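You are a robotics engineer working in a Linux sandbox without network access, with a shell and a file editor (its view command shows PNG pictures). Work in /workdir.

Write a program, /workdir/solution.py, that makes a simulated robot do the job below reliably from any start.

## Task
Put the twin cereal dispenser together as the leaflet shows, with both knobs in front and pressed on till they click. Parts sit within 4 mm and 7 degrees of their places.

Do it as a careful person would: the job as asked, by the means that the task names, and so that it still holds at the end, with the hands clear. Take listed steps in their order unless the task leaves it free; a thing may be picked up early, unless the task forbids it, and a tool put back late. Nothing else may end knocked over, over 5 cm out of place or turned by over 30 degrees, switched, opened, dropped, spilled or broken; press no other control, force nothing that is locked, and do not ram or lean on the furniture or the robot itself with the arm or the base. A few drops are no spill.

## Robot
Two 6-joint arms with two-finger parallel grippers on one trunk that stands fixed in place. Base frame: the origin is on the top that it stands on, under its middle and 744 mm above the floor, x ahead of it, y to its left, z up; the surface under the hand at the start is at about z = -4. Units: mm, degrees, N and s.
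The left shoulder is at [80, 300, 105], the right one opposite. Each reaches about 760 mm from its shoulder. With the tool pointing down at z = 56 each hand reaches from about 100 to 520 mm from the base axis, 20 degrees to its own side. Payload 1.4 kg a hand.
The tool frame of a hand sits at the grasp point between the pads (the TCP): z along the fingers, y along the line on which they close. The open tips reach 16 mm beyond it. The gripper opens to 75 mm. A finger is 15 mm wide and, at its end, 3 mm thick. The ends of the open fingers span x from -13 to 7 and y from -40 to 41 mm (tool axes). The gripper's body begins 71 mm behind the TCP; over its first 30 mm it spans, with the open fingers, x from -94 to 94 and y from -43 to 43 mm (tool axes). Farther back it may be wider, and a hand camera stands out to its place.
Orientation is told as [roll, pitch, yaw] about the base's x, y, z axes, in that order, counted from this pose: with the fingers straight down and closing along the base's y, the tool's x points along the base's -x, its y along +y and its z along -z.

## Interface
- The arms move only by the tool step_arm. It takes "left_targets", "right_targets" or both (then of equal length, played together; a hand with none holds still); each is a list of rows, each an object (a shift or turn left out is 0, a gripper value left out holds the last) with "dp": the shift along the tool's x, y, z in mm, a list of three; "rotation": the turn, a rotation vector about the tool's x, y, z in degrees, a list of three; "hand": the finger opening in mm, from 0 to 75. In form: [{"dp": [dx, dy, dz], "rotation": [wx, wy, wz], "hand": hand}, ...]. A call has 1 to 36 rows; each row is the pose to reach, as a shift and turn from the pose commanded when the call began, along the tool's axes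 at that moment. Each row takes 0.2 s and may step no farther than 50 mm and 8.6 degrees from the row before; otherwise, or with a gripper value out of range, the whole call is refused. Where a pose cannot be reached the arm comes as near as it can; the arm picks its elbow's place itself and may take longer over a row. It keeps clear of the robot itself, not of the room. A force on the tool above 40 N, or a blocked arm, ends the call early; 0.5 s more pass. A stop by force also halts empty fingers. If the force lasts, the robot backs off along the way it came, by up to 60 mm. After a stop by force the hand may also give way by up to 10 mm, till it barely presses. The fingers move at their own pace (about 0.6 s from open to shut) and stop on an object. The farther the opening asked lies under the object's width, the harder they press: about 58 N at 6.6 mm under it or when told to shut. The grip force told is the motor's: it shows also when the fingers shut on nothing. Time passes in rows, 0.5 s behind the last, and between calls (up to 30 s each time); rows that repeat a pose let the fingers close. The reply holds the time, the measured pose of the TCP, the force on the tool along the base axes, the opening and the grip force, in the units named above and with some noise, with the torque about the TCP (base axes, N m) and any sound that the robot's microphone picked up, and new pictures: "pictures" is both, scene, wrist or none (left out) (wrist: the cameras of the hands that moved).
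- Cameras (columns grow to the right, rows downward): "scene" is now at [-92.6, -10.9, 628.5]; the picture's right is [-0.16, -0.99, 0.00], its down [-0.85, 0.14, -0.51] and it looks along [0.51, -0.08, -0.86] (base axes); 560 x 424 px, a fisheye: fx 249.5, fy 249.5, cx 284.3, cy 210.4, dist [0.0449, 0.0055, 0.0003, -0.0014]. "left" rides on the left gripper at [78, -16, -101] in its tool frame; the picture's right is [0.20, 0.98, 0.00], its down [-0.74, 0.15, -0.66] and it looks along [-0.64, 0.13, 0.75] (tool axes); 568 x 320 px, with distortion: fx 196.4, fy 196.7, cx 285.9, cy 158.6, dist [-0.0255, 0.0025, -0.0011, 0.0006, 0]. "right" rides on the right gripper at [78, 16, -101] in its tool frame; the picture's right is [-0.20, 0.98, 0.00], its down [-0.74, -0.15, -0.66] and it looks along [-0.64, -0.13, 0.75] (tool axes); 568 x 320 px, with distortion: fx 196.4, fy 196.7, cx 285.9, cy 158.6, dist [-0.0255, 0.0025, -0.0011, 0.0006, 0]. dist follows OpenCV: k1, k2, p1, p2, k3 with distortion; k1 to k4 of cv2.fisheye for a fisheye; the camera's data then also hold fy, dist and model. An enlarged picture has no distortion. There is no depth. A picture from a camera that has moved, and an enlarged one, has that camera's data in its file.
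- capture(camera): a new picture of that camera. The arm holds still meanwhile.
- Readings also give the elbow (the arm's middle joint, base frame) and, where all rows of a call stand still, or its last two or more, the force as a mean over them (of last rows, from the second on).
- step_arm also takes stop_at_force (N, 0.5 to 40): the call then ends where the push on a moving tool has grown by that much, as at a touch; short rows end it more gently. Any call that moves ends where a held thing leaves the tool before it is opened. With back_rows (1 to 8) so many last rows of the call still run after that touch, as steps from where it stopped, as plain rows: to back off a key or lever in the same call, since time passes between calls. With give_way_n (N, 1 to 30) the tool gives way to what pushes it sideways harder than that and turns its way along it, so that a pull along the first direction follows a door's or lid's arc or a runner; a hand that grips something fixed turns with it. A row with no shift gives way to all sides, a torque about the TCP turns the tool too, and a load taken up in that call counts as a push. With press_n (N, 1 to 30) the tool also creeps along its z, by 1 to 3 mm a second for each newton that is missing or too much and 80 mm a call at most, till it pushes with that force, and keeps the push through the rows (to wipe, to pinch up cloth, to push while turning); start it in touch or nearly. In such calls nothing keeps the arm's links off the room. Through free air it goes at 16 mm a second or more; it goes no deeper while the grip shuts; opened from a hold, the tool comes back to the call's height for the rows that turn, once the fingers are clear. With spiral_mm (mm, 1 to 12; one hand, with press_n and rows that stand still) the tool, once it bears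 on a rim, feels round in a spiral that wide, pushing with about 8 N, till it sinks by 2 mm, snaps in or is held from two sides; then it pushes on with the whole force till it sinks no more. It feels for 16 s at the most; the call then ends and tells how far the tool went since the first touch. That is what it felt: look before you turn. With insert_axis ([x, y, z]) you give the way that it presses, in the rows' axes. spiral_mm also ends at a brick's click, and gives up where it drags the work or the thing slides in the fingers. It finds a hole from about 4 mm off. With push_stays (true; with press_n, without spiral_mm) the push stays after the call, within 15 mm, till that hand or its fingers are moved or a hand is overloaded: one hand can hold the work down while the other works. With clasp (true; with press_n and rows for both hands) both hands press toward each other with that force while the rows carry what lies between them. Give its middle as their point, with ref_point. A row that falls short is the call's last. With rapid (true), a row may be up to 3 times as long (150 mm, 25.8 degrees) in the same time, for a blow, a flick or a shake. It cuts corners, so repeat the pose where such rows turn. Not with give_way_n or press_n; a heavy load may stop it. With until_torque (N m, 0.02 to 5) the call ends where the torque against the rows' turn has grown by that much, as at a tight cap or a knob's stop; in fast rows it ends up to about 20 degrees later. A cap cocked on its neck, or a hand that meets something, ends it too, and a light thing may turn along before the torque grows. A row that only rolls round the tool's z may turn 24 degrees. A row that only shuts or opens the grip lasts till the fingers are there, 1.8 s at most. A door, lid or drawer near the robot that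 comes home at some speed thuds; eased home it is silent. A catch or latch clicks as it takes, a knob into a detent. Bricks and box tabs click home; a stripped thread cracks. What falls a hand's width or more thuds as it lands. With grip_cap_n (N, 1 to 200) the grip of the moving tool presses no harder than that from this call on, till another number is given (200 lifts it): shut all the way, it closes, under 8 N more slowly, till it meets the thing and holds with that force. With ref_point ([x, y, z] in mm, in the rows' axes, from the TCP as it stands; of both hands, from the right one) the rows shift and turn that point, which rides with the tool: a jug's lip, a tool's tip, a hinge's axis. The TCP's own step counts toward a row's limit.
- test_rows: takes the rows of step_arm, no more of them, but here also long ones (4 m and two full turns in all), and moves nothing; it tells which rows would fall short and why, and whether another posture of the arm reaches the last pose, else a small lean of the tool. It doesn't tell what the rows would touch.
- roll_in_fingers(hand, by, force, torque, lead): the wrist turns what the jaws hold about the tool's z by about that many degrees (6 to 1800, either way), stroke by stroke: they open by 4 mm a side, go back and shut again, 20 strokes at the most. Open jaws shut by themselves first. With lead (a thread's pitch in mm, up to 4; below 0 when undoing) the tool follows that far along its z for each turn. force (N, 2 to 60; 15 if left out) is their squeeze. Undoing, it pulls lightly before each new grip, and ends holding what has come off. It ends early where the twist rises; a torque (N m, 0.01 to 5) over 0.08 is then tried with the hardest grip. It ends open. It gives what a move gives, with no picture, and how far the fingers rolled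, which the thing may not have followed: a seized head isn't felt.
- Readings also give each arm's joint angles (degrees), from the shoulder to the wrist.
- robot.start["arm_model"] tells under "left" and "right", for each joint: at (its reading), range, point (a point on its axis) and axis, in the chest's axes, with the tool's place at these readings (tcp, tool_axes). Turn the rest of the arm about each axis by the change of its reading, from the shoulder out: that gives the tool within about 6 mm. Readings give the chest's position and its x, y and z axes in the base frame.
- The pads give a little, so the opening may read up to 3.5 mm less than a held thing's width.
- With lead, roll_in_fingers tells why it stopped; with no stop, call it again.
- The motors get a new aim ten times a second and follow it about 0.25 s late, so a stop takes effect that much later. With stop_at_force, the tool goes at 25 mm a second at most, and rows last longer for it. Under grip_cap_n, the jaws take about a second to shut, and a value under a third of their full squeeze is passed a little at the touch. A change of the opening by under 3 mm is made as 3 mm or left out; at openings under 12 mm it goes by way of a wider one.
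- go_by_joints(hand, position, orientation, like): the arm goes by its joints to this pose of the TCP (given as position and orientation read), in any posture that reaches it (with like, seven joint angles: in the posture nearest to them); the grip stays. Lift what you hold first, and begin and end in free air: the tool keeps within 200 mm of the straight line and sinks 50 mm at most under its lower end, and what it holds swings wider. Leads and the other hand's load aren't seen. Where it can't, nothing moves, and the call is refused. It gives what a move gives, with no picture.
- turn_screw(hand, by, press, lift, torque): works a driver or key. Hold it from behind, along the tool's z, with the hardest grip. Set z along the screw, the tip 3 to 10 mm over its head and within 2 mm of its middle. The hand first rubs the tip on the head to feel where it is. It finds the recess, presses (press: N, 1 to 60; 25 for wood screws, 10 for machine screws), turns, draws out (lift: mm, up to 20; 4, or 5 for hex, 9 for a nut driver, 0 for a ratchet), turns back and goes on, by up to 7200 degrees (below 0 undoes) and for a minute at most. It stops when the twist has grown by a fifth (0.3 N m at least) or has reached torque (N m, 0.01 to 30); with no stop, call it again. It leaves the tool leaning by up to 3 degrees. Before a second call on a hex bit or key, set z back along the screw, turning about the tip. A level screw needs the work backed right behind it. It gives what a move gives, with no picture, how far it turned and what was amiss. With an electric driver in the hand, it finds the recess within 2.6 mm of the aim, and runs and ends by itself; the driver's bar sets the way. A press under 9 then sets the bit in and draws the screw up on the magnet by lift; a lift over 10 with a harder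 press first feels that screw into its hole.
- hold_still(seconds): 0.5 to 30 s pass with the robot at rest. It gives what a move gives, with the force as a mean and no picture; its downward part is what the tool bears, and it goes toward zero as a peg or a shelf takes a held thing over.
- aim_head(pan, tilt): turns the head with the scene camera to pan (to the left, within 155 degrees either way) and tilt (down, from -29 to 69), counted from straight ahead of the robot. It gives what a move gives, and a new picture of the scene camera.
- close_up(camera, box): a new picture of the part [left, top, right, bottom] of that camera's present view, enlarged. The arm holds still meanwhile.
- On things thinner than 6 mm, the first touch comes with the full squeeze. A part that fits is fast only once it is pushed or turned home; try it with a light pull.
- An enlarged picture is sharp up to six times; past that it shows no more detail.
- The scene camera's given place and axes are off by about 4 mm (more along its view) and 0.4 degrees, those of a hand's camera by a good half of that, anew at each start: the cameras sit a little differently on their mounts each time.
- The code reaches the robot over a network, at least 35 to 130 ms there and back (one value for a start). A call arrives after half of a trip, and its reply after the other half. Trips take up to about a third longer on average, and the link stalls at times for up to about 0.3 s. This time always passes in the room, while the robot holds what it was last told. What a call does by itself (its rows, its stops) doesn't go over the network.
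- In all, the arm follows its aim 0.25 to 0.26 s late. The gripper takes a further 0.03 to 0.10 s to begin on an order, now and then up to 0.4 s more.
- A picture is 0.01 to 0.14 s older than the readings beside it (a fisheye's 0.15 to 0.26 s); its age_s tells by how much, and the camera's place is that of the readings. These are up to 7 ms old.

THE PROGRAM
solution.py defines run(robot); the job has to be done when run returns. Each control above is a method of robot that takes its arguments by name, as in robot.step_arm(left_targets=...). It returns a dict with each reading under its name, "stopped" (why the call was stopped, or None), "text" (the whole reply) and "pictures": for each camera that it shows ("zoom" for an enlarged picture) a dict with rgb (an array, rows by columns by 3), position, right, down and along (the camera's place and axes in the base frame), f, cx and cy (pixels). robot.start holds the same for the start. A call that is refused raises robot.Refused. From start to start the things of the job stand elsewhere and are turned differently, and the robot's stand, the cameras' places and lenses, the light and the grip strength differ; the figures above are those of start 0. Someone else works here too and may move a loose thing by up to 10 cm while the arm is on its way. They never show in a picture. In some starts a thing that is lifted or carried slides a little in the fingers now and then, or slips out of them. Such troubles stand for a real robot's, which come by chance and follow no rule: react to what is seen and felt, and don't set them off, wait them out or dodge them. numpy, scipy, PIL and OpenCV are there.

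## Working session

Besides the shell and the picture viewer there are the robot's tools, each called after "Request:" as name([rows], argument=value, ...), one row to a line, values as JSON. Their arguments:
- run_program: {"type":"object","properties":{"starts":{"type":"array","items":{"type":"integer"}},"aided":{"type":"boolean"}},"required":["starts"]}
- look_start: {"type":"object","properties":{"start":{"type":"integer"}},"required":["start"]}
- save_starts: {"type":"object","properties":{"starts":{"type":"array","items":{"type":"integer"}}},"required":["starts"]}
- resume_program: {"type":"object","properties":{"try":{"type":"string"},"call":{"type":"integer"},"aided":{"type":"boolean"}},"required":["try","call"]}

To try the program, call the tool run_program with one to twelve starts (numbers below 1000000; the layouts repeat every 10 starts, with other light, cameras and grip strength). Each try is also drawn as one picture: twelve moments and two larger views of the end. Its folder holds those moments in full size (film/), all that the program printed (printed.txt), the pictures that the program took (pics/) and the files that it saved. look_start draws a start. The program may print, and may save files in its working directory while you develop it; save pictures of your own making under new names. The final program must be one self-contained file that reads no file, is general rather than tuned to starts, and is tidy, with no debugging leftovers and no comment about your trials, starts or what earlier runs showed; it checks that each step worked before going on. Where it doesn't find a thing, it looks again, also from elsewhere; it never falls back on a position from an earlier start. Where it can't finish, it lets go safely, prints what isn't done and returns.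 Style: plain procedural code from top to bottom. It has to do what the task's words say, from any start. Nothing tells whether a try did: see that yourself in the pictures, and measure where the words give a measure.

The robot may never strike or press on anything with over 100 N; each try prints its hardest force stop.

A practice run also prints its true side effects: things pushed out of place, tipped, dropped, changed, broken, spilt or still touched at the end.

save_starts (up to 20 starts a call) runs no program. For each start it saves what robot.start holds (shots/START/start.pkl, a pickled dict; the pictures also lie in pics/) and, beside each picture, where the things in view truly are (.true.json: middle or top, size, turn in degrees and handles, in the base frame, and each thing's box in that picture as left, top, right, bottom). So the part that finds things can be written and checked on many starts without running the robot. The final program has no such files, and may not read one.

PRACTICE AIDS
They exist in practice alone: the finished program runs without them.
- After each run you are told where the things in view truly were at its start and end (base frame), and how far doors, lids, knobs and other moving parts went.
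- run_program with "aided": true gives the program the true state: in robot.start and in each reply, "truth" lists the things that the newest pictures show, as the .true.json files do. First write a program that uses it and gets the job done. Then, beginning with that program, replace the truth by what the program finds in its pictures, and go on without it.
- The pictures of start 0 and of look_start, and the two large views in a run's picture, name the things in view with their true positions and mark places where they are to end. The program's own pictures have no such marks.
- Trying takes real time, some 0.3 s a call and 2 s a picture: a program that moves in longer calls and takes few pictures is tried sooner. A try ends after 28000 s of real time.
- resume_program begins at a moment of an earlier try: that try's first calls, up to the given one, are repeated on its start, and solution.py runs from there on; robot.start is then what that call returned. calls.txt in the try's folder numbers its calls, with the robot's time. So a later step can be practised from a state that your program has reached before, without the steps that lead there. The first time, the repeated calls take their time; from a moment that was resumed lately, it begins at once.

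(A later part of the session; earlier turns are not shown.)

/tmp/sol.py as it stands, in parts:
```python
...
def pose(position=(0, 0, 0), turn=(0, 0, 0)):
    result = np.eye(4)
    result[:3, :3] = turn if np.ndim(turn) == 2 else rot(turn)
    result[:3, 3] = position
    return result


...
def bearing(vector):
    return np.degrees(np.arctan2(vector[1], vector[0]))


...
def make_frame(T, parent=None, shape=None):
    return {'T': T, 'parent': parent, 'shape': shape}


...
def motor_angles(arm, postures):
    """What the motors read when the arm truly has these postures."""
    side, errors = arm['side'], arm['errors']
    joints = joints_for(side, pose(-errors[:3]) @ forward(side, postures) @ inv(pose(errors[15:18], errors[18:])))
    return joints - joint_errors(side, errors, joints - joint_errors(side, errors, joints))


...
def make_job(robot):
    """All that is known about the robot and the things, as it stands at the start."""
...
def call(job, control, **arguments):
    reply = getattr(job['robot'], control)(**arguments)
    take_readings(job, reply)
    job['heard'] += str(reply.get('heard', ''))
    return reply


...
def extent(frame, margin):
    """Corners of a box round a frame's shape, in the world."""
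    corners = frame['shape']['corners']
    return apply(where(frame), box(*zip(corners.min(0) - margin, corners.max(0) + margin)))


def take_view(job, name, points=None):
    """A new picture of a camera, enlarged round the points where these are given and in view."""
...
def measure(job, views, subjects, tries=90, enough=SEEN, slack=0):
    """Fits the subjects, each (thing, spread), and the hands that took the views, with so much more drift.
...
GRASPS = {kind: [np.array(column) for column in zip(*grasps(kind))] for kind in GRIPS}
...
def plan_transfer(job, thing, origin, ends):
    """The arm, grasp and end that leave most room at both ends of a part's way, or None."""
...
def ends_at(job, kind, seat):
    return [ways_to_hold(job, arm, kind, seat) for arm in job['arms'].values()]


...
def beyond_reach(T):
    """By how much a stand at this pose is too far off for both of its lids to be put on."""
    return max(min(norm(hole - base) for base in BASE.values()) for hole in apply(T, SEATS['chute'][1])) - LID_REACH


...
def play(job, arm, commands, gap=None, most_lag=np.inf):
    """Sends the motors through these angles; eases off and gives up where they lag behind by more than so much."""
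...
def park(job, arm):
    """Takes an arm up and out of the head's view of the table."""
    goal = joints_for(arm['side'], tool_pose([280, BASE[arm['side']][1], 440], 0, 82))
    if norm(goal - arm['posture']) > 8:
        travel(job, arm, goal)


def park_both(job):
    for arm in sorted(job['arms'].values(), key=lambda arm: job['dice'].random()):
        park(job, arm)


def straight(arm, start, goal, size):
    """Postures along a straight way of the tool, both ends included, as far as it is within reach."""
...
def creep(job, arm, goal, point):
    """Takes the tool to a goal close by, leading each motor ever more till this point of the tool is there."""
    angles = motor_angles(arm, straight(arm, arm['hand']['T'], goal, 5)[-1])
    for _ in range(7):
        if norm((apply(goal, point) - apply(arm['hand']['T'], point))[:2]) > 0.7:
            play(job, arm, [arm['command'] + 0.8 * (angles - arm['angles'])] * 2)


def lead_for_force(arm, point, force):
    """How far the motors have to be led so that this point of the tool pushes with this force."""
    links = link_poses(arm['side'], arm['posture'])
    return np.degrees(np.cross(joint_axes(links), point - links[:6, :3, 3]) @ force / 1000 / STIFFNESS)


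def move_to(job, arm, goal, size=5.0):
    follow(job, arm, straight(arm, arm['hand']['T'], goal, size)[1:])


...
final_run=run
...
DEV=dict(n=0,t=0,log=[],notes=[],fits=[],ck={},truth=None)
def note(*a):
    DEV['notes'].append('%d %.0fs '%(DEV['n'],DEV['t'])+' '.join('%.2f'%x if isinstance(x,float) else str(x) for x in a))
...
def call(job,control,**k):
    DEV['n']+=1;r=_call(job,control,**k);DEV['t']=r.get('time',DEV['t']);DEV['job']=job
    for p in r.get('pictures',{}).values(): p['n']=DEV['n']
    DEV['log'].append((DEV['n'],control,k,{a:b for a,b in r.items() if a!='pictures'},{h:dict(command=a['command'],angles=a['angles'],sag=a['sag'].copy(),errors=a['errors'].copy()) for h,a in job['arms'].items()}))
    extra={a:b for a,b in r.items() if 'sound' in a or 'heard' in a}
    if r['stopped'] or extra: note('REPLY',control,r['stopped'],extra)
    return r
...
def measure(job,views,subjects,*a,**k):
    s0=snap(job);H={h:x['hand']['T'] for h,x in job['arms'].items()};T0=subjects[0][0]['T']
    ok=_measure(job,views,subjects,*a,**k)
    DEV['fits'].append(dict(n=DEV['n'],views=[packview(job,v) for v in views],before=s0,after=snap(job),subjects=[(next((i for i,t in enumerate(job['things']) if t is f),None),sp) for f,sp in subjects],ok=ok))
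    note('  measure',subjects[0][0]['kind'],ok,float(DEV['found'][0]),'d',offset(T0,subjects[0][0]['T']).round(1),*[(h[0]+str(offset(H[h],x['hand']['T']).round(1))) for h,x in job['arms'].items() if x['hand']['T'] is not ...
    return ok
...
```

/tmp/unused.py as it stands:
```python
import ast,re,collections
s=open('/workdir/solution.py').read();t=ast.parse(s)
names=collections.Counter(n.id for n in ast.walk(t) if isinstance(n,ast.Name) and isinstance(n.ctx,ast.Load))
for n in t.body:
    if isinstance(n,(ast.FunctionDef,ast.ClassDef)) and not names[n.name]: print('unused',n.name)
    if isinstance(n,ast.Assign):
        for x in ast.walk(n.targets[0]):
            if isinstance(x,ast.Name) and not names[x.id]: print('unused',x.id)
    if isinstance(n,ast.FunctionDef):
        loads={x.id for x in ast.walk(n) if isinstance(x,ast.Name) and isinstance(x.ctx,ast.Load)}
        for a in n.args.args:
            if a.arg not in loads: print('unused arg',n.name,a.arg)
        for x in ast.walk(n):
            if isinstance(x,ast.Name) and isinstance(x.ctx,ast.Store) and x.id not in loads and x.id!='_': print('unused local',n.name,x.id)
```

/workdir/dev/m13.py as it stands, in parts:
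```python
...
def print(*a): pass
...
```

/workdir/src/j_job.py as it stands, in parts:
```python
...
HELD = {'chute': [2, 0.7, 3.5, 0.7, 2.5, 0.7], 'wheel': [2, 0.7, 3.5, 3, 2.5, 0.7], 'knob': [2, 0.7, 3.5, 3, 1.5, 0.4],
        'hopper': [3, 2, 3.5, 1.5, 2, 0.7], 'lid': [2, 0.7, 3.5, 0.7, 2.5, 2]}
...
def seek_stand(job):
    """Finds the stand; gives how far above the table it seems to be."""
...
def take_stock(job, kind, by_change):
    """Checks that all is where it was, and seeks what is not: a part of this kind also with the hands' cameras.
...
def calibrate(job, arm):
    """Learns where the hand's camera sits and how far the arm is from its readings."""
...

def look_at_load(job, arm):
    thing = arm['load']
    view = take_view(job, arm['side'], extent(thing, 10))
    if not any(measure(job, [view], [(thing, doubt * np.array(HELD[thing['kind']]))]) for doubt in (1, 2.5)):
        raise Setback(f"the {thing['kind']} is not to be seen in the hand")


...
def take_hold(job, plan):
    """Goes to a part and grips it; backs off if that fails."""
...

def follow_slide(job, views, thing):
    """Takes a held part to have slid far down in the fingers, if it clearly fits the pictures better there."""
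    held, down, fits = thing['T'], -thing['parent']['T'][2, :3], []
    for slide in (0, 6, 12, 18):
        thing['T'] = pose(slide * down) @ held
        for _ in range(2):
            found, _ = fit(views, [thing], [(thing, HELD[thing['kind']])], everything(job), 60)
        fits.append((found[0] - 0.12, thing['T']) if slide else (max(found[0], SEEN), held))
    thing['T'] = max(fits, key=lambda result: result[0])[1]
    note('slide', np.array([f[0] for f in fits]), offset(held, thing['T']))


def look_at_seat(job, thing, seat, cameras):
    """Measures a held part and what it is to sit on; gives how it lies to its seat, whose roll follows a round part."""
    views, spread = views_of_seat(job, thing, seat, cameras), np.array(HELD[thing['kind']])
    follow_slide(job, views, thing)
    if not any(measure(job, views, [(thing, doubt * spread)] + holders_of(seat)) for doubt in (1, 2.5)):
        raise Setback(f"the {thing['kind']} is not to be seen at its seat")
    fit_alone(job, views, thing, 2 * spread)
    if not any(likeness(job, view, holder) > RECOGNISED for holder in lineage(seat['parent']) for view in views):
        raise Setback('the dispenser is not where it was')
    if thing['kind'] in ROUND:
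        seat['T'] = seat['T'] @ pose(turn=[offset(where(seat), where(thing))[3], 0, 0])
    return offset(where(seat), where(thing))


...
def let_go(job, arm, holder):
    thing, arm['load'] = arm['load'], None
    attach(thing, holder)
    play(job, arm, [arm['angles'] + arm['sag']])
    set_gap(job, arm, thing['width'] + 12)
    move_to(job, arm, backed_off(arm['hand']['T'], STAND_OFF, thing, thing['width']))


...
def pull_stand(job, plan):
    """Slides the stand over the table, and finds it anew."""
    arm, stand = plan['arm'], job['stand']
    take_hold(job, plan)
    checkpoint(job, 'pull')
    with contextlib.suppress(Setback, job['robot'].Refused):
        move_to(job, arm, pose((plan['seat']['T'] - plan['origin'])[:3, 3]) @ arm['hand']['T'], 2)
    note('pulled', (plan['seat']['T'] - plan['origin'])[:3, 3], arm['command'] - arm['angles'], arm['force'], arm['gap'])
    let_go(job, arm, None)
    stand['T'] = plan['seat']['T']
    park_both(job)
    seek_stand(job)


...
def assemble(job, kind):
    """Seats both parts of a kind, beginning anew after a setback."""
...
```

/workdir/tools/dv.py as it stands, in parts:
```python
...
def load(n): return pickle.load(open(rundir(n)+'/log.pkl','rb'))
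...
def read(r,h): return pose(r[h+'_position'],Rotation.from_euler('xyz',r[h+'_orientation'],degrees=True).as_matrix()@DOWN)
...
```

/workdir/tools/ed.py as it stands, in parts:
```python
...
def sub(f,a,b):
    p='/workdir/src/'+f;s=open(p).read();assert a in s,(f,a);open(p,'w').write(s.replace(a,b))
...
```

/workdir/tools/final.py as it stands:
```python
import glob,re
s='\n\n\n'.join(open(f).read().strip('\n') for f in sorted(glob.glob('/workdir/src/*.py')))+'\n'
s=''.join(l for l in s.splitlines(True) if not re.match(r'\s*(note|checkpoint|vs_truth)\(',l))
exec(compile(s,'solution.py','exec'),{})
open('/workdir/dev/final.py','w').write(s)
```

```bash
cd /workdir; for s in 905 903 908; do echo == $s; sed -n '/CHECKPOINT chute/,$p' runs/053_start$s/notes.txt | cut -c1-190 | head -22; done; python3 - <<'E'
import pickle
L=pickle.load(open('runs/053_start908/log.pkl','rb'));last=None
for e in L['log']:
    for t in e[3].get('truth',[]):
        if 'stand' in t['name'] and t['centre']!=last: last=t['centre'];print(e[0],e[1],last,t['yaw'])
print([(e[0],e[1],e[3].get('left_position'),e[3].get('left_wrist_force')) for e in L['log'][-9:] if e[1]=='step_arm'])
E
```

```text
== 905
58 107s CHECKPOINT chute
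70 107s PULL from ([399.0, 96.0, 56.0], 13.0) right -107.40 11.53
72 114s   measure stand True 0.68 d [-0.1  0.4  0.   0.   0.   0. ] r[-0.5  0.9  2.1 -0.2  0.3  0.1]
73 117s   glide 1 [-0.39  1.27 -1.05] sag [-0.02 -0.19 -0.08 -0.18 -0.1  -0.08]
74 117s   measure stand True 0.69 d [-0.   0.1  0.   0.   0.  -0.1] r[ 0.5  1.4 -0.6 -0.2 -0.  -0.1]
75 120s   glide 1 [-0.12 -0.04 -0.7 ] sag [ 0.01 -0.04 -0.5   0.32  0.04  0.13]
76 120s   measure stand True 0.74 d [-1.  -0.1  0.   0.   0.  -0.2] r[-0.2 -0.3  0.1  0.   0.  -0.1]
77 122s   gap 0 36.40
77 122s CHECKPOINT pull
78 125s pulled [-20.   0.   0.] [ 0.98 -2.01  1.    3.01 -0.65  0.59] [ 8.8  2.6 -2.6] 36.40
79 125s PULL held ([396.0, 96.0, 56.0], 12.0)
82 127s   gap 49.10 49.40
88 136s   closely scene stand from [419.  99.  40.] to [420.  99.  39.] [0. 0. 1.] flat 0.75 0.75 chg -1.00 0s
89 136s PULL to ([396.0, 96.0, 56.0], 12.0) [402.28  97.27] 11.94 12.53
89 136s CHECKPOINT chute
101 136s PULL from ([396.0, 96.0, 56.0], 12.0) right -107.40 12.84
103 148s   measure stand True 0.71 d [0.2 0.3 0.  0.  0.  0. ] r[-0.7 -1.8  0.3  0.2 -0.1  0.3]
105 154s   glide 2 [-0.67 -0.37 -1.28] sag [-0.08  0.01 -0.36  0.16 -0.09 -0.2 ]
106 154s   measure stand True 0.71 d [-0.2 -0.   0.   0.   0.   0. ] r[ 0.8  1.8 -0.7 -0.1  0.1 -0.2]
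107 157s   glide 1 [-0.27 -0.43  0.43] sag [-0.14  0.04 -0.31  0.   -0.29 -0.15]
108 157s   measure stand True 0.71 d [-0.3 -0.   0.   0.   0.  -0. ] r[ 0.2  0.   0.4 -0.  -0.  -0. ]
109 158s   gap 0 36.40
== 903
53 111s CHECKPOINT chute
65 111s PULL from ([412.0, 86.0, 50.0], -3.0) left 107.40 23.48
67 118s   measure stand True 0.70 d [0.6 0.2 0.  0.  0.  0.1] l[ 1.4  1.4  0.8 -0.3  0.5  0.3]
68 120s   glide 1 [-0.16  0.3  -2.22] sag [ 0.07 -0.08 -0.21 -0.2   0.06  0.04]
69 120s   measure stand True 0.68 d [-0.6 -0.   0.   0.   0.   0. ] l[ 0.6 -1.7 -0.4  0.2  0.   0.3]
70 123s   glide 1 [ 0.36 -0.32 -0.25] sag [ 0.12 -0.17 -0.21 -0.09  0.1  -0.01]
71 123s   measure stand True 0.67 d [-0.8 -0.2  0.   0.   0.   0.1] l[ 0.3  0.  -0.2 -0.   0.1  0.1]
72 125s   gap 0 36.50
72 125s CHECKPOINT pull
73 131s pulled [-48.3   12.94   0.  ] [-0.29 -2.14  0.31  3.72  1.15  2.13] [ 8.9 -3.5 -4.6] 36.50
74 131s PULL held ([384.0, 100.0, 50.0], 1.0)
77 133s   gap 49.10 49.60
83 140s   closely scene stand from [404. 103.  40.] to [406. 104.  38.] [0. 0. 1.] flat 0.74 0.74 chg -1.00 1s
84 140s PULL to ([384.0, 100.0, 50.0], 1.0) [388.08 105.23] 1.44 -10.85
84 140s CHECKPOINT chute
84 140s CHECKPOINT chute
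84 140s real 182 cpu 52
== 908
64 106s CHECKPOINT chute
76 106s PULL from ([380.0, 36.0, 56.0], -10.0) left 107.40 15.90
78 113s   measure stand False 0.12 d [0. 0. 0. 0. 0. 0.]
78 113s   measure stand False 0.18 d [0. 0. 0. 0. 0. 0.]
78 113s   measure stand False 0.18 d [0. 0. 0. 0. 0. 0.]
79 115s   gap 54.10 54.10
80 117s EXC '])>0: install(job,'chute')
                                          ~~~~~~~^^^^^^^^^^^^^
  File "solution.py", line 1863, in install
    pull_stand(job, plan)
    ~~~~~~~~~~^^^^^^^^^^^
  File "solution.py", line 2030, in pull_stand
    _pull(job,plan);note('PULL to',true_stand(job),job['stand']['T'][:2,3],bearing(job['stand']['T'][:,0]),beyond_reach(job['stand']['T']))
    ~~~~~^^^^^^^^^^
  File "solution.py", line 1841, in pull_stand
    take_hold(job, plan)
    ~~~~~~~~~^^^^^^^^^^^
  File "solution.py", line 1652, in take_hold
    grip(job, arm, thing, grasp)
    ~~~~^^^^^^^^^^^^^^^^^^^^^^^^
  File "solution.py", line 1618, in grip
    look_at_part(job, arm, thing, start == STAND_OFF)
1 aim_head [380.0, 36.0, 56.0] -100.0
77 step_arm [329.0, 51.0, 57.0] -101.0
78 capture [322.0, 52.0, 56.0] -100.0
79 step_arm [287.0, 63.0, 56.0] -102.0
[(77, 'step_arm', [375.9, 146.7, 146.2], [-0.8, 1.2, -0.4]), (79, 'step_arm', [375.8, 146.5, 146.0], [-0.2, 0.5, 0.0]), (80, 'step_arm', [366.8, 147.4, 176.9], [1.1, -0.3, -0.1])]
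```

```bash
cd /workdir && python3 - <<'E'
exec(open('tools/ed.py').read())
sub('j_job.py','''    with contextlib.suppress(Setback, job['robot'].Refused):
        move_to(job, arm, pose((plan['seat']['T'] - plan['origin'])[:3, 3]) @ arm['hand']['T'], 2)
''','''    goal = pose((plan['seat']['T'] - plan['origin'])[:3, 3]) @ arm['hand']['T']
    with contextlib.suppress(Setback, job['robot'].Refused):
        move_to(job, arm, goal, 2)
        creep(job, arm, goal, np.zeros(3))
''')
sub('j_job.py','''    view = take_view(job, arm['side'], extent(thing, 10))
    if not any(measure(job, [view], [(thing, doubt * np.array(HELD[thing['kind']]))]) for doubt in (1, 2.5)):''','''    views = [take_view(job, arm['side'], extent(thing, 10))]
    follow_slide(job, views, thing)
    if not any(measure(job, views, [(thing, doubt * np.array(HELD[thing['kind']]))]) for doubt in (1, 2.5)):''')
p='src/j_job.py';s=open(p).read()
a=s.index('def follow_slide');b=s.index('def look_at_seat');f=s[a:b];s=s[:a]+s[b:]
s=s.replace('def look_at_load',f+'def look_at_load');open(p,'w').write(s)
E
cat > dev/m16.py <<'E'
import collections
DEV['log']=collections.deque(maxlen=1);DEV['fits']=collections.deque(maxlen=1)
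_pull=pull_stand
def true_stand(job):
    t=next(t for t in call(job,'capture',camera='scene')['truth'] if 'stand' in t['name']);return t['centre'],t['yaw']+90
def pull_stand(job,plan):
    note('PULL from',true_stand(job),plan['arm']['side'],GRASPS['stand'][0][plan['grasp']][1,3],plan['merit'],beyond_reach(job['stand']['T']))
    _pull(job,plan);note('PULL to',true_stand(job),job['stand']['T'][:2,3],bearing(job['stand']['T'][:,0]),beyond_reach(job['stand']['T']))
_ready=get_ready
def get_ready(job):
    _ready(job);st=job['stand']
    for _ in range(3):
        try:
            take_stock(job,'chute',True)
            pull_stand(job,plan_transfer(job,st,st['T'],ends_at(job,'stand',make_frame(st['T']@pose([95,0,0])))));break
        except Setback as e: note('SETBACK',e);call(job,'hold_still',seconds=2)
    for arm in job['arms'].values(): calibrate(job,arm);park(job,arm)
def dev_run(robot): final_run(robot)
E
tools/mk.sh dev/m16.py
```

```text
(no output)
```

Request:
run_program(starts=[905,906,902], aided=true)

```text
start 905: the program ran to its end; ended at 1154 s after 789 calls; force stops 0; side effects: none; picture: runs/054_start905/film.png
truly, at the start (base frame, mm): dispenser stand middle [399.0, 96.0, 56.0], turned -77.0 degrees; dispenser chute middle [170.0, 224.0, 31.0], turned -108.0 degrees; paddle wheel middle [203.0, 334.0, 20.0], turned -88.0 degrees; cereal hopper middle [390.0, 318.0, 75.0], turned -73.0 degrees; hopper lid middle [359.0, 466.0, 16.0], turned -59.0 degrees; dispenser chute middle [246.0, -1.0, 31.0], turned -104.0 degrees; paddle wheel middle [243.0, -167.0, 20.0], turned -64.0 degrees; cereal hopper middle [450.0, -134.0, 75.0], turned -77.0 degrees; hopper lid middle [529.0, -263.0, 16.0], turned -74.0 degrees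; dispenser knob middle [182.0, 461.0, 16.0], turned -92.0 degrees; dispenser knob middle [265.0, -244.0, 16.0], turned -79.0 degrees; cereal dispenser leaflet middle [580.0, 472.0, 132.0], turned -77.0 degrees; oatmeal box middle [763.0, -218.0, 85.0], turned -81.0 degrees; oatmeal box middle [787.0, -366.0, 85.0], turned -81.0 degrees
truly, at the end (base frame, mm): dispenser stand middle [378.0, 60.0, 56.0], turned -84.0 degrees; dispenser chute middle [363.0, 122.0, 126.0], turned -84.0 degrees; paddle wheel middle [353.0, 121.0, 139.0], turned -84.0 degrees; cereal hopper middle [363.0, 123.0, 224.0], turned -84.0 degrees; hopper lid middle [364.0, 123.0, 308.0], turned -84.0 degrees; dispenser chute middle [376.0, -4.0, 126.0], turned -84.0 degrees; paddle wheel middle [366.0, -5.0, 139.0], turned -83.0 degrees; cereal hopper middle [376.0, -4.0, 224.0], turned -84.0 degrees; hopper lid middle [375.0, -3.0, 308.0], turned -84.0 degrees; dispenser knob middle [313.0, 117.0, 139.0], turned -84.0 degrees; dispenser knob middle [326.0, -10.0, 139.0], turned -83.0 degrees
Looking again: the stand is not where it was.
83 102s WRONG stand [399.0, 96.0, 56.0] [-38.6  -36.82   0.     0.     0.    -0.48]

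start 906: the program ran to its end; ended at 1065 s after 733 calls; force stops 0; side effects: none; picture: runs/054_start906/film.png
truly, at the start (base frame, mm): dispenser stand middle [410.0, 60.0, 50.0], turned -103.0 degrees; dispenser chute middle [289.0, 212.0, 25.0], turned -133.0 degrees; paddle wheel middle [229.0, 370.0, 15.0], turned -110.0 degrees; cereal hopper middle [465.0, 280.0, 69.0], turned -95.0 degrees; hopper lid middle [524.0, 464.0, 10.0], turned -108.0 degrees; dispenser chute middle [186.0, -85.0, 25.0], turned -55.0 degrees; paddle wheel middle [281.0, -162.0, 15.0], turned -124.0 degrees; cereal hopper middle [430.0, -169.0, 69.0], turned -110.0 degrees; hopper lid middle [339.0, -338.0, 10.0], turned -78.0 degrees; dispenser knob middle [381.0, 493.0, 10.0], turned -105.0 degrees; dispenser knob middle [173.0, -264.0, 10.0], turned -98.0 degrees; oatmeal box middle [668.0, -346.0, 79.0], turned -101.0 degrees; oatmeal box middle [639.0, -493.0, 79.0], turned -101.0 degrees; cereal dispenser leaflet middle [700.0, 330.0, 127.0], turned -103.0 degrees
truly, at the end (base frame, mm): dispenser stand middle [410.0, 60.0, 50.0], turned -103.0 degrees; dispenser chute middle [418.0, 124.0, 120.0], turned -104.0 degrees; paddle wheel middle [408.0, 127.0, 134.0], turned -104.0 degrees; cereal hopper middle [418.0, 125.0, 218.0], turned -103.0 degrees; hopper lid middle [417.0, 124.0, 302.0], turned -103.0 degrees; dispenser chute middle [388.0, 0.0, 120.0], turned -103.0 degrees; paddle wheel middle [379.0, 2.0, 134.0], turned -103.0 degrees; cereal hopper middle [388.0, 0.0, 218.0], turned -103.0 degrees; hopper lid middle [388.0, 0.0, 302.0], turned -104.0 degrees; dispenser knob middle [370.0, 137.0, 134.0], turned -104.0 degrees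; dispenser knob middle [340.0, 12.0, 134.0], turned -103.0 degrees

start 902: the program ran to its end; ended at 1327 s after 1035 calls; force stops 0; side effects: none; picture: runs/054_start902/film.png
truly, at the start (base frame, mm): dispenser stand middle [383.0, 61.0, 56.0], turned -96.0 degrees; dispenser chute middle [233.0, 219.0, 30.0], turned -79.0 degrees; paddle wheel middle [359.0, 329.0, 20.0], turned -69.0 degrees; cereal hopper middle [528.0, 256.0, 74.0], turned -116.0 degrees; hopper lid middle [548.0, 442.0, 16.0], turned -130.0 degrees; dispenser chute middle [189.0, -77.0, 30.0], turned -110.0 degrees; paddle wheel middle [154.0, -149.0, 20.0], turned -103.0 degrees; cereal hopper middle [363.0, -173.0, 74.0], turned -115.0 degrees; hopper lid middle [314.0, -322.0, 16.0], turned -101.0 degrees; dispenser knob middle [350.0, 422.0, 16.0], turned -102.0 degrees; dispenser knob middle [114.0, -204.0, 16.0], turned -94.0 degrees; oatmeal box middle [637.0, -375.0, 84.0], turned -105.0 degrees; oatmeal box middle [598.0, -520.0, 84.0], turned -105.0 degrees; cereal dispenser leaflet middle [741.0, 307.0, 132.0], turned -102.0 degrees
truly, at the end (base frame, mm): dispenser stand middle [390.0, 64.0, 56.0], turned -99.0 degrees; dispenser chute middle [391.0, 127.0, 125.0], turned -99.0 degrees; paddle wheel middle [382.0, 129.0, 139.0], turned -100.0 degrees; cereal hopper middle [392.0, 128.0, 223.0], turned -99.0 degrees; hopper lid middle [392.0, 128.0, 308.0], turned -99.0 degrees; dispenser chute middle [371.0, 1.0, 125.0], turned -99.0 degrees; paddle wheel middle [362.0, 2.0, 139.0], turned -100.0 degrees; cereal hopper middle [371.0, 1.0, 223.0], turned -99.0 degrees; hopper lid middle [371.0, 2.0, 308.0], turned -99.0 degrees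; dispenser knob middle [343.0, 136.0, 139.0], turned -100.0 degrees; dispenser knob middle [322.0, 9.0, 139.0], turned -100.0 degrees
Trying again: a chute is not where it was.
Trying again: the left arm stopped: stopped in row 8 (left hand): the held thing left the tool; the commanded pose is now the measured one.
```

```bash
cd /workdir && cp /tmp/solution_051.py solution.py; for d in $(ls -d runs/* | tail -3); do echo == $d; grep -h "PULL\|pulled\|SETBACK\|plan lid\|real " $d/notes.txt | cut -c1-190 | head -30; grep " slide " $d/notes.txt | grep -v "\[ *-\?0\. *-\?0\. *-\?0\. " | head; done
```

```text
== runs/054_start902
64 103s PULL from ([383.0, 61.0, 56.0], -6.0) left 107.40 13.48 -42.07
73 123s pulled [ 94.35 -11.06   0.  ] [ 0.12  0.17 -0.03 -0.31 -0.15 -0.11] [ 0.  -0.2  1.2] 36.50
82 132s PULL to ([390.0, 64.0, 56.0], -9.0) [393.69  56.62] -9.69 -36.77
115 200s SETBACK a chute is not where it was
929 1126s plan lid right 9.00 52.50 [ 314. -330.] [374.  -6. 292.]
968 1198s plan lid left 11.97 47.50 [556. 436.] [396. 121. 293.]
979 1219s SETBACK the left arm stopped: stopped in row 8 (left hand): the held thing left the tool; the commanded pose is now the measured one
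991 1234s plan lid left 7.89 47.50 [554. 435.] [396. 121. 293.]
1035 1327s real 1663 cpu 277
893 1065s slide [0.65 0.53 0.69 0.26] [-13.95  -1.29  -4.7   -0.17   5.49  -0.17]
== runs/054_start905
54 91s SETBACK the stand is not where it was
110 183s PULL from ([365.0, 50.0, 56.0], 12.0) left 107.40 12.65 -41.59
119 205s pulled [92.76 20.49  0.  ] [ 0.19  0.16  0.02 -0.3  -0.19 -0.02] [ 1.5 -0.2  0.8] 36.50
128 215s PULL to ([373.0, 57.0, 56.0], 8.0) [379.31  58.88] 7.74 -33.36
705 1004s plan lid right 11.77 52.50 [ 535. -263.] [382.  -2. 293.]
747 1075s plan lid left 13.35 45.00 [363. 468.] [367. 124. 292.]
789 1154s real 1495 cpu 283
== runs/054_start906
72 109s PULL from ([410.0, 60.0, 50.0], -13.0) left 107.40 7.96 -24.01
82 132s pulled [ 92.41 -22.02   0.  ] [ 0.08  0.15 -0.19 -0.47  0.03 -0.01] [ 1.7  0.6 -0.5] 36.40
91 142s PULL to ([410.0, 60.0, 50.0], -13.0) [412.78  62.72] -13.40 -23.10
653 920s plan lid right 7.97 52.50 [ 340. -337.] [390.   1. 292.]
695 996s plan lid left 12.71 47.50 [526. 469.] [420. 128. 292.]
733 1065s real 1377 cpu 239
```

```bash
cd /workdir && awk '$1>=884 && $1<=905' runs/054_start902/notes.txt | cut -c1-180; awk '$1>=66 && $1<=75' runs/054_start902/notes.txt | cut -c1-150;  sed -n 70,76p runs/054_start902/calls.txt; cat runs/054*/notes.txt | grep " slide " | tr -d '[]' | awk '{m=$5; if($6>m)m=$6; if($7>m)m=$7; printf "%.2f %.2f\n", m+0.12-$4, $4}' | sort -rn | head -8 | tr '\n' ';'
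```

```text
885 1053s   glide 2 [ 1.18 -0.6  -0.28] sag [-0.03 -0.05 -0.43  0.2  -0.15 -0.08]
886 1053s   measure hopper True 0.80 d [ 2.2 -0.8  0.   0.   0.  -0.1] l[-0.8  1.6  0.5 -0.2 -0.  -0.2]
889 1062s   glide 3 [ 0.36 -1.    0.15] sag [ 0.11  0.13 -0.5   0.21  0.03  0.02]
890 1062s   measure hopper True 0.72 d [-0.6  3.   0.   0.   0.  -0.1] l[ 0.9  4.  -0.4 -0.3  0.1 -0.1]
891 1063s   gap 0 2.90
893 1065s slide [0.65 0.53 0.69 0.26] [-13.95  -1.29  -4.7   -0.17   5.49  -0.17]
893 1065s   measure hopper True 0.78 d [-0.2  0.2  0.   0.1 -0.  -0. ] l[0.4 0.  0.6 0.  0.1 0.1]
896 1082s watching True [68. -1. 87. 55. 22. 24.]
899 1082s slide [0.48 0.29 0.14 0.07] [0. 0. 0. 0. 0. 0.]
899 1082s   measure hopper True 0.34 d [ 2.2  0.6  2.5 -0.1 -2.1  1. ] l[ 0.9 -1.1  3.5  0.2  0.3 -0.1] r[ 2.8  3.1  1.2 -0.3  0.3 -0.1]
901 1089s   glide 2 [-1.05  0.15 -0.83] sag [ 0.02 -0.57 -0.51 -1.74  0.13 -0.29]
904 1089s slide [0.5  0.38 0.38 0.09] [0. 0. 0. 0. 0. 0.]
904 1089s   measure hopper True 0.56 d [ 0.5  0.2  0.1  0.  -0.   0.3] l[ 0.8 -1.6 -0.7  0.1 -0.   0.1] r[ 0.1  0.3 -0.2  0.  -0.1 -0. ]
904 1089s line_up hopper [-2.35 -1.4   6.24 -0.09  0.37  0.49]
66 110s   measure stand True 0.64 d [ 0.5 -0.2  0.   0.   0.   0.2] l[ 1.9  0.5  1.1 -0.   0.8  0.5]
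67 112s   glide 1 [ 0.59 -0.14 -1.01] sag [-0.   -0.41  0.   -0.09 -0.1  -0.13]
68 112s   measure stand True 0.63 d [-0.   0.2  0.   0.   0.   0.1] l[ 0.1 -1.4 -0.3  0.  -0.   0.1]
69 115s   glide 1 [-0.36 -0.59 -0.2 ] sag [ 0.1  -0.42 -0.01 -0.11 -0.04  0.05]
70 115s   measure stand True 0.65 d [-0.1 -0.7  0.   0.   0.   0. ] l[ 0.1 -0.3  0.1 -0.1  0.   0. ]
71 116s   gap 0 36.50
71 116s CHECKPOINT pull
73 123s pulled [ 94.35 -11.06   0.  ] [ 0.12  0.17 -0.03 -0.31 -0.15 -0.11] [ 0.  -0.2  1.2] 36.50
75 125s   gap 49.10 49.40
70 114.9 s capture
71 116.4 s step_arm
72 121.7 s step_arm
73 123.1 s step_arm
74 123.8 s step_arm
75 125.0 s step_arm
76 127.3 s step_arm
0.16 0.65;0.06 0.65;0.06 0.39;0.04 0.35;0.03 0.81;0.02 0.36;0.01 0.72;0.01 0.53;
```

```bash
cd /workdir && python3 - <<'E'
exec(open('tools/ed.py').read())
sub('j_job.py','''    views = [take_view(job, arm['side'], extent(thing, 10))]
    follow_slide(job, views, thing)
    if not any(measure(job, views, [(thing, doubt''','''    view = take_view(job, arm['side'], extent(thing, 10))
    if not any(measure(job, [view], [(thing, doubt''')
s=open('dev/m16.py').read();s=s[:s.index('_ready=get_ready')]
s+='''
def dev_run(robot):
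    job=make_job(robot);get_ready(job);st=job['stand']
    for _ in range(5):
        try:
            take_stock(job,'chute',True)
            if beyond_reach(st['T'])>25: break
            d=min(100,(50-beyond_reach(st['T']))*1.25)
            plan=plan_transfer(job,st,st['T'],ends_at(job,'stand',make_frame(st['T']@pose([d,0,0]))));arm=plan['arm'];way=st['T'][:3,0]
            take_hold(job,plan);H=arm['hand']['T'];sag=arm['sag'].copy()
            for x in np.arange(0,d+1,10):
                p=straight(arm,arm['hand']['T'],pose(x*way+[0,0,2])@H,3)[-1]
                play(job,arm,[motor_angles(arm,p)+sag+lead_for_force(arm,arm['hand']['T'][:3,3],5*way+[0,0,5])])
            let_go(job,arm,None);st['T']=plan['seat']['T'];park_both(job);seek_stand(job);note('PULL pushed',true_stand(job))
        except Setback as e: note('SETBACK',e);call(job,'hold_still',seconds=2)
    for arm in job['arms'].values(): calibrate(job,arm);park(job,arm)
    assemble(job,'chute')
'''
open('dev/m17.py','w').write(s)
E
tools/mk.sh dev/m17.py
```

```text
(no output)
```

Request:
run_program(starts=[905,906,903], aided=true)

```text
start 905: the program ran to its end; ended at 589 s after 487 calls; force stops 0; side effects: none; picture: runs/055_start905/film.png
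truly, at the start (base frame, mm): dispenser stand middle [399.0, 96.0, 56.0], turned -77.0 degrees; dispenser chute middle [170.0, 224.0, 31.0], turned -108.0 degrees; paddle wheel middle [203.0, 334.0, 20.0], turned -88.0 degrees; cereal hopper middle [390.0, 318.0, 75.0], turned -73.0 degrees; hopper lid middle [359.0, 466.0, 16.0], turned -59.0 degrees; dispenser chute middle [246.0, -1.0, 31.0], turned -104.0 degrees; paddle wheel middle [243.0, -167.0, 20.0], turned -64.0 degrees; cereal hopper middle [450.0, -134.0, 75.0], turned -77.0 degrees; hopper lid middle [529.0, -263.0, 16.0], turned -74.0 degrees; dispenser knob middle [182.0, 461.0, 16.0], turned -92.0 degrees; dispenser knob middle [265.0, -244.0, 16.0], turned -79.0 degrees; cereal dispenser leaflet middle [580.0, 472.0, 132.0], turned -77.0 degrees; oatmeal box middle [763.0, -218.0, 85.0], turned -81.0 degrees; oatmeal box middle [787.0, -366.0, 85.0], turned -81.0 degrees
truly, at the end (base frame, mm): dispenser stand middle [403.0, 82.0, 56.0], turned -77.0 degrees; dispenser chute middle [410.0, 18.0, 126.0], turned -77.0 degrees; paddle wheel middle [203.0, 334.0, 20.0], turned -88.0 degrees; cereal hopper middle [390.0, 318.0, 75.0], turned -73.0 degrees; hopper lid middle [359.0, 466.0, 16.0], turned -59.0 degrees; dispenser chute middle [380.0, 143.0, 126.0], turned -77.0 degrees; paddle wheel middle [243.0, -167.0, 20.0], turned -64.0 degrees; cereal hopper middle [450.0, -134.0, 75.0], turned -77.0 degrees; hopper lid middle [529.0, -263.0, 16.0], turned -74.0 degrees; dispenser knob middle [265.0, -244.0, 16.0], turned -79.0 degrees

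start 906: the program ran to its end; ended at 583 s after 459 calls; force stops 1, the hardest at 40 N; side effects: none; picture: runs/055_start906/film.png
truly, at the start (base frame, mm): dispenser stand middle [410.0, 60.0, 50.0], turned -103.0 degrees; dispenser chute middle [289.0, 212.0, 25.0], turned -133.0 degrees; paddle wheel middle [229.0, 370.0, 15.0], turned -110.0 degrees; cereal hopper middle [465.0, 280.0, 69.0], turned -95.0 degrees; hopper lid middle [524.0, 464.0, 10.0], turned -108.0 degrees; dispenser chute middle [186.0, -85.0, 25.0], turned -55.0 degrees; paddle wheel middle [281.0, -162.0, 15.0], turned -124.0 degrees; cereal hopper middle [430.0, -169.0, 69.0], turned -110.0 degrees; hopper lid middle [339.0, -338.0, 10.0], turned -78.0 degrees; dispenser knob middle [381.0, 493.0, 10.0], turned -105.0 degrees; dispenser knob middle [173.0, -264.0, 10.0], turned -98.0 degrees; oatmeal box middle [668.0, -346.0, 79.0], turned -101.0 degrees; oatmeal box middle [639.0, -493.0, 79.0], turned -101.0 degrees; cereal dispenser leaflet middle [700.0, 330.0, 127.0], turned -103.0 degrees
truly, at the end (base frame, mm): dispenser stand middle [421.0, 64.0, 50.0], turned -117.0 degrees; dispenser chute middle [443.0, 125.0, 120.0], turned -117.0 degrees; paddle wheel middle [229.0, 370.0, 15.0], turned -110.0 degrees; cereal hopper middle [465.0, 280.0, 69.0], turned -95.0 degrees; hopper lid middle [524.0, 464.0, 10.0], turned -108.0 degrees; dispenser chute middle [385.0, 11.0, 120.0], turned -117.0 degrees; paddle wheel middle [281.0, -162.0, 15.0], turned -124.0 degrees; cereal hopper middle [430.0, -169.0, 69.0], turned -110.0 degrees; hopper lid middle [339.0, -338.0, 10.0], turned -78.0 degrees; dispenser knob middle [381.0, 493.0, 10.0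], turned -105.0 degrees; dispenser knob middle [173.0, -264.0, 10.0], turned -98.0 degrees; oatmeal box middle [668.0, -346.0, 79.0], turned -101.0 degrees

start 903: the program ran to its end; ended at 503 s after 375 calls; force stops 0; side effects: none; picture: runs/055_start903/film.png
truly, at the start (base frame, mm): dispenser stand middle [412.0, 86.0, 50.0], turned -93.0 degrees; dispenser chute middle [219.0, 258.0, 25.0], turned -70.0 degrees; paddle wheel middle [206.0, 374.0, 15.0], turned -62.0 degrees; cereal hopper middle [429.0, 328.0, 69.0], turned -81.0 degrees; hopper lid middle [411.0, 514.0, 10.0], turned -100.0 degrees; dispenser chute middle [185.0, -42.0, 25.0], turned -92.0 degrees; paddle wheel middle [247.0, -131.0, 15.0], turned -61.0 degrees; cereal hopper middle [390.0, -141.0, 69.0], turned -97.0 degrees; hopper lid middle [440.0, -295.0, 10.0], turned -115.0 degrees; dispenser knob middle [315.0, 370.0, 10.0], turned -84.0 degrees; dispenser knob middle [319.0, -311.0, 10.0], turned -67.0 degrees; oatmeal box middle [704.0, -270.0, 79.0], turned -91.0 degrees; oatmeal box middle [702.0, -420.0, 79.0], turned -91.0 degrees; cereal dispenser leaflet middle [657.0, 467.0, 127.0], turned -94.0 degrees
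truly, at the end (base frame, mm): dispenser stand middle [415.0, 91.0, 50.0], turned -88.0 degrees; dispenser chute middle [405.0, 155.0, 120.0], turned -88.0 degrees; paddle wheel middle [206.0, 374.0, 15.0], turned -62.0 degrees; cereal hopper middle [429.0, 328.0, 69.0], turned -81.0 degrees; hopper lid middle [411.0, 514.0, 10.0], turned -100.0 degrees; dispenser chute middle [410.0, 27.0, 120.0], turned -88.0 degrees; paddle wheel middle [247.0, -131.0, 15.0], turned -61.0 degrees; cereal hopper middle [390.0, -141.0, 69.0], turned -97.0 degrees; hopper lid middle [440.0, -295.0, 10.0], turned -115.0 degrees; dispenser knob middle [315.0, 370.0, 10.0], turned -84.0 degrees; oatmeal box middle [704.0, -270.0, 79.0], turned -91.0 degrees
Looking again: the stand is not where it was.
74 90s WRONG stand [412.0, 86.0, 50.0] [ 71.76 -15.79   0.     0.     0.    -0.03]
```

```bash
cd /workdir && cp /tmp/solution_051.py solution.py; for d in $(ls -d runs/* | tail -3); do echo == $d; grep -h "PULL\|pulled\|SETBACK\|seated\|real " $d/notes.txt | cut -c1-190 | head -30; done
```

```text
== runs/055_start903
45 81s SETBACK the stand is not where it was
127 225s PULL from ([479.0, 62.0, 50.0], -3.0) left 107.40 20.50 39.89
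144 258s pulled [-77.27  20.71   0.  ] [-2.4  -1.72 -0.72  5.66  8.91  7.88] [ 8.3  3.1 -3.8] 37.40
153 268s PULL to ([415.0, 91.0, 50.0], 2.0) [420.77  96.08] 2.12 -22.55
203 335s seated chute [-0.62  0.39  0.81 -0.13  0.32 -0.21] 0.63 0.57
375 502s seated chute [-0.14  0.46  0.33 -0.1   0.24  0.13] 0.61 0.55
375 502s real 656 cpu 145
== runs/055_start905
89 139s PULL pushed ([425.0, 97.0, 56.0], 21.0)
123 174s PULL pushed ([436.0, 108.0, 56.0], 15.0)
159 220s PULL pushed ([447.0, 105.0, 56.0], 19.0)
193 260s PULL pushed ([457.0, 104.0, 56.0], 23.0)
224 294s PULL pushed ([462.0, 111.0, 56.0], 19.0)
251 342s PULL from ([462.0, 111.0, 56.0], 19.0) right -107.40 17.92 22.08
270 381s pulled [-77.27 -20.71   0.  ] [  4.21  -1.88  -0.45   6.91 -12.75  -9.14] [11.1 -5.7 -3.5] 37.80
279 393s PULL to ([403.0, 82.0, 56.0], 13.0) [409.05  83.45] 13.19 -14.26
437 512s seated chute [0.06 0.6  0.42 0.06 0.24 0.  ] 0.60 0.54
487 589s seated chute [-0.08  0.44  0.19  0.06  0.27  0.1 ] 0.69 0.63
487 589s real 724 cpu 127
== runs/055_start906
92 144s PULL pushed ([430.0, 61.0, 50.0], -19.0)
122 177s SETBACK the right arm stopped: stopped in row 1 (right hand): the force on the tool passed its limit at 40 N (the readings are from after the stop); the commanded pose is now the me
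165 230s PULL pushed ([449.0, 52.0, 50.0], -17.0)
200 268s PULL pushed ([457.0, 54.0, 50.0], -21.0)
235 311s PULL pushed ([465.0, 56.0, 50.0], -24.0)
261 359s PULL from ([465.0, 56.0, 50.0], -24.0) left -107.40 23.27 9.48
279 392s pulled [-48.3   12.94   0.  ] [ 0.47 -1.07 -0.27  6.42 -2.76 -6.93] [ 8.1 -3.1 -6. ] 36.80
288 403s PULL to ([421.0, 64.0, 50.0], -27.0) [424.    67.21] -27.01 -32.61
336 461s seated chute [-0.24  0.16  0.38 -0.05  0.31 -0.33] 0.67 0.61
459 583s seated chute [-0.32 -0.09  0.35 -0.37  0.38 -0.29] 0.71 0.65
459 583s real 738 cpu 130
```

```bash
cd /workdir && python3 tools/final.py && cp dev/final.py solution.py && awk 'length>120' solution.py; python3 /tmp/unused.py; grep -n "note(\|checkpoint\|vs_truth\|truth\|open(" solution.py; wc -l solution.py; cp solution.py /tmp/solution_056.py; rm -rf /tmp/src_056; cp -r src /tmp/src_056; diff /tmp/solution_051.py solution.py; df -h /workdir | tail -1
```

```text
1938 solution.py
890c890
<     apart, checked, found = np.ptp(SHAPES[kind]['corners'], axis=0)[:2].max() / 2 + 15, [], []
---
>     apart, checked, found = min(np.ptp(SHAPES[kind]['corners'], axis=0)[:2].max() / 2 + 15, 80), [], []
942a943
> LID_REACH = 468.0
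956,957c957,959
<          'lid': [(25.6, (0, 0, 27), (7, 0, 7), (0, -30, 30), (-15, 58))]}
< USUAL_LEAN = {'chute': 25, 'wheel': 25, 'knob': 45, 'hopper': 45, 'lid': 45}
---
>          'lid': [(25.6, (0, 0, 27), (7, 0, 7), (0, -30, 30), (-15, 58))],
>          'stand': [(37.1, (-8, y, 109.5), (8, 0, 9), (0,), (25, 51)) for y in (-107.4, 107.4)]}
> USUAL_LEAN = {'chute': 25, 'wheel': 25, 'knob': 45, 'hopper': 45, 'lid': 45, 'stand': 45}
1218a1221,1241
> def beyond_reach(T):
>     """By how much a stand at this pose is too far off for both of its lids to be put on."""
>     return max(min(norm(hole - base) for base in BASE.values()) for hole in apply(T, SEATS['chute'][1])) - LID_REACH
> 
> 
> def plan_pull(job):
>     """The arm and grasp that slide the stand by a short, free way to well within reach, or None."""
>     stand, ends = job['stand'], []
>     surface = apply(stand['T'], stand['shape']['surface'])
>     others = [frame for frame in job['things'] + job['fixtures'] if not is_assembled(job, frame)]
>     for heading in range(135, 226, 15):
>         shifts = np.outer(np.arange(0, 130, 10), rot([0, 0, heading])[:, 0])
>         room = np.array([distance_to(other['shape'], where(other), surface + shifts[:, None]) for other in others])
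>         is_free = np.logical_and.accumulate((room > np.minimum(room[:, :1] - 2, 25)).all(0))
>         for shift in shifts[is_free][1:]:
>             T = pose(shift) @ stand['T']
>             worth = -0.1 * norm(shift) - 0.5 * max(beyond_reach(T), -30)
>             ends += ends_at(job, 'stand', dict(make_frame(T), worth=worth))
>     return plan_transfer(job, stand, stand['T'], ends) if ends else None
> 
> 
1436c1459
< WELL_SEEN = {'chute': 0.38, 'wheel': 0.45, 'knob': 0.33, 'hopper': 0.45, 'lid': 0.47}
---
> WELL_SEEN = {'chute': 0.38, 'wheel': 0.45, 'knob': 0.33, 'hopper': 0.45, 'lid': 0.47, 'stand': 0.33}
1611a1635,1645
> def follow_slide(job, views, thing):
>     """Takes a held part to have slid far down in the fingers, if it clearly fits the pictures better there."""
>     held, down, fits = thing['T'], -thing['parent']['T'][2, :3], []
>     for slide in (0, 6, 12, 18):
>         thing['T'] = pose(slide * down) @ held
>         for _ in range(2):
>             found, _ = fit(views, [thing], [(thing, HELD[thing['kind']])], everything(job), 60)
>         fits.append((found[0] - 0.12, thing['T']) if slide else (max(found[0], SEEN), held))
>     thing['T'] = max(fits, key=lambda result: result[0])[1]
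> 
> 
1626,1627c1660,1661
< def pick(job, plan):
<     """Goes to a part, grips and lifts it, and sees how it lies in the hand."""
---
> def take_hold(job, plan):
>     """Goes to a part and grips it; backs off if that fails."""
1628a1663
>     job['tried'].append(plan['postures'][0])
1640,1641d1674
<     draw_back(job, arm, LIFT)
<     look_at_load(job, arm)
1671a1705
>     follow_slide(job, views, thing)
1781c1815,1817
<     measure(job, [take_view(job, arm['side'])], [(thing, HELD[thing['kind']])])
---
>     views = [take_view(job, arm['side'])]
>     follow_slide(job, views, thing)
>     measure(job, views, [(thing, HELD[thing['kind']])])
1796a1833,1846
> def pull_stand(job, plan):
>     """Slides the stand over the table, and finds it anew."""
>     arm, stand = plan['arm'], job['stand']
>     take_hold(job, plan)
>     goal = pose((plan['seat']['T'] - plan['origin'])[:3, 3]) @ arm['hand']['T']
>     with contextlib.suppress(Setback, job['robot'].Refused):
>         move_to(job, arm, goal, 2)
>         creep(job, arm, goal, np.zeros(3))
>     let_go(job, arm, None)
>     stand['T'] = plan['seat']['T']
>     park_both(job)
>     seek_stand(job)
> 
> 
1805a1856,1859
>     plan = kind == 'chute' and beyond_reach(job['stand']['T']) > 0 and len(job['tried']) < 8 and plan_pull(job)
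>     if plan:
>         pull_stand(job, plan)
>         return
1817d1870
<     job['tried'].append(plan['postures'][0])
1819c1872,1874
<     pick(job, plan)
---
>     take_hold(job, plan)
>     draw_back(job, plan['arm'], LIFT)
>     look_at_load(job, plan['arm'])
/dev/vda        252G   27G   55G  33% /
```

```bash
cd /workdir && python3 - <<'E'
exec(open('tools/ed.py').read())
sub('j_job.py','''    let_go(job, arm, None)
    stand['T'] = plan['seat']['T']
''','''    try:
        let_go(job, arm, None)
    finally:
        stand['T'] = plan['seat']['T']
''')
E
python3 tools/final.py && cp dev/final.py solution.py && cp solution.py /tmp/solution_056.py; rm -rf /tmp/src_056; cp -r src /tmp/src_056
```

```text
(no output)
```

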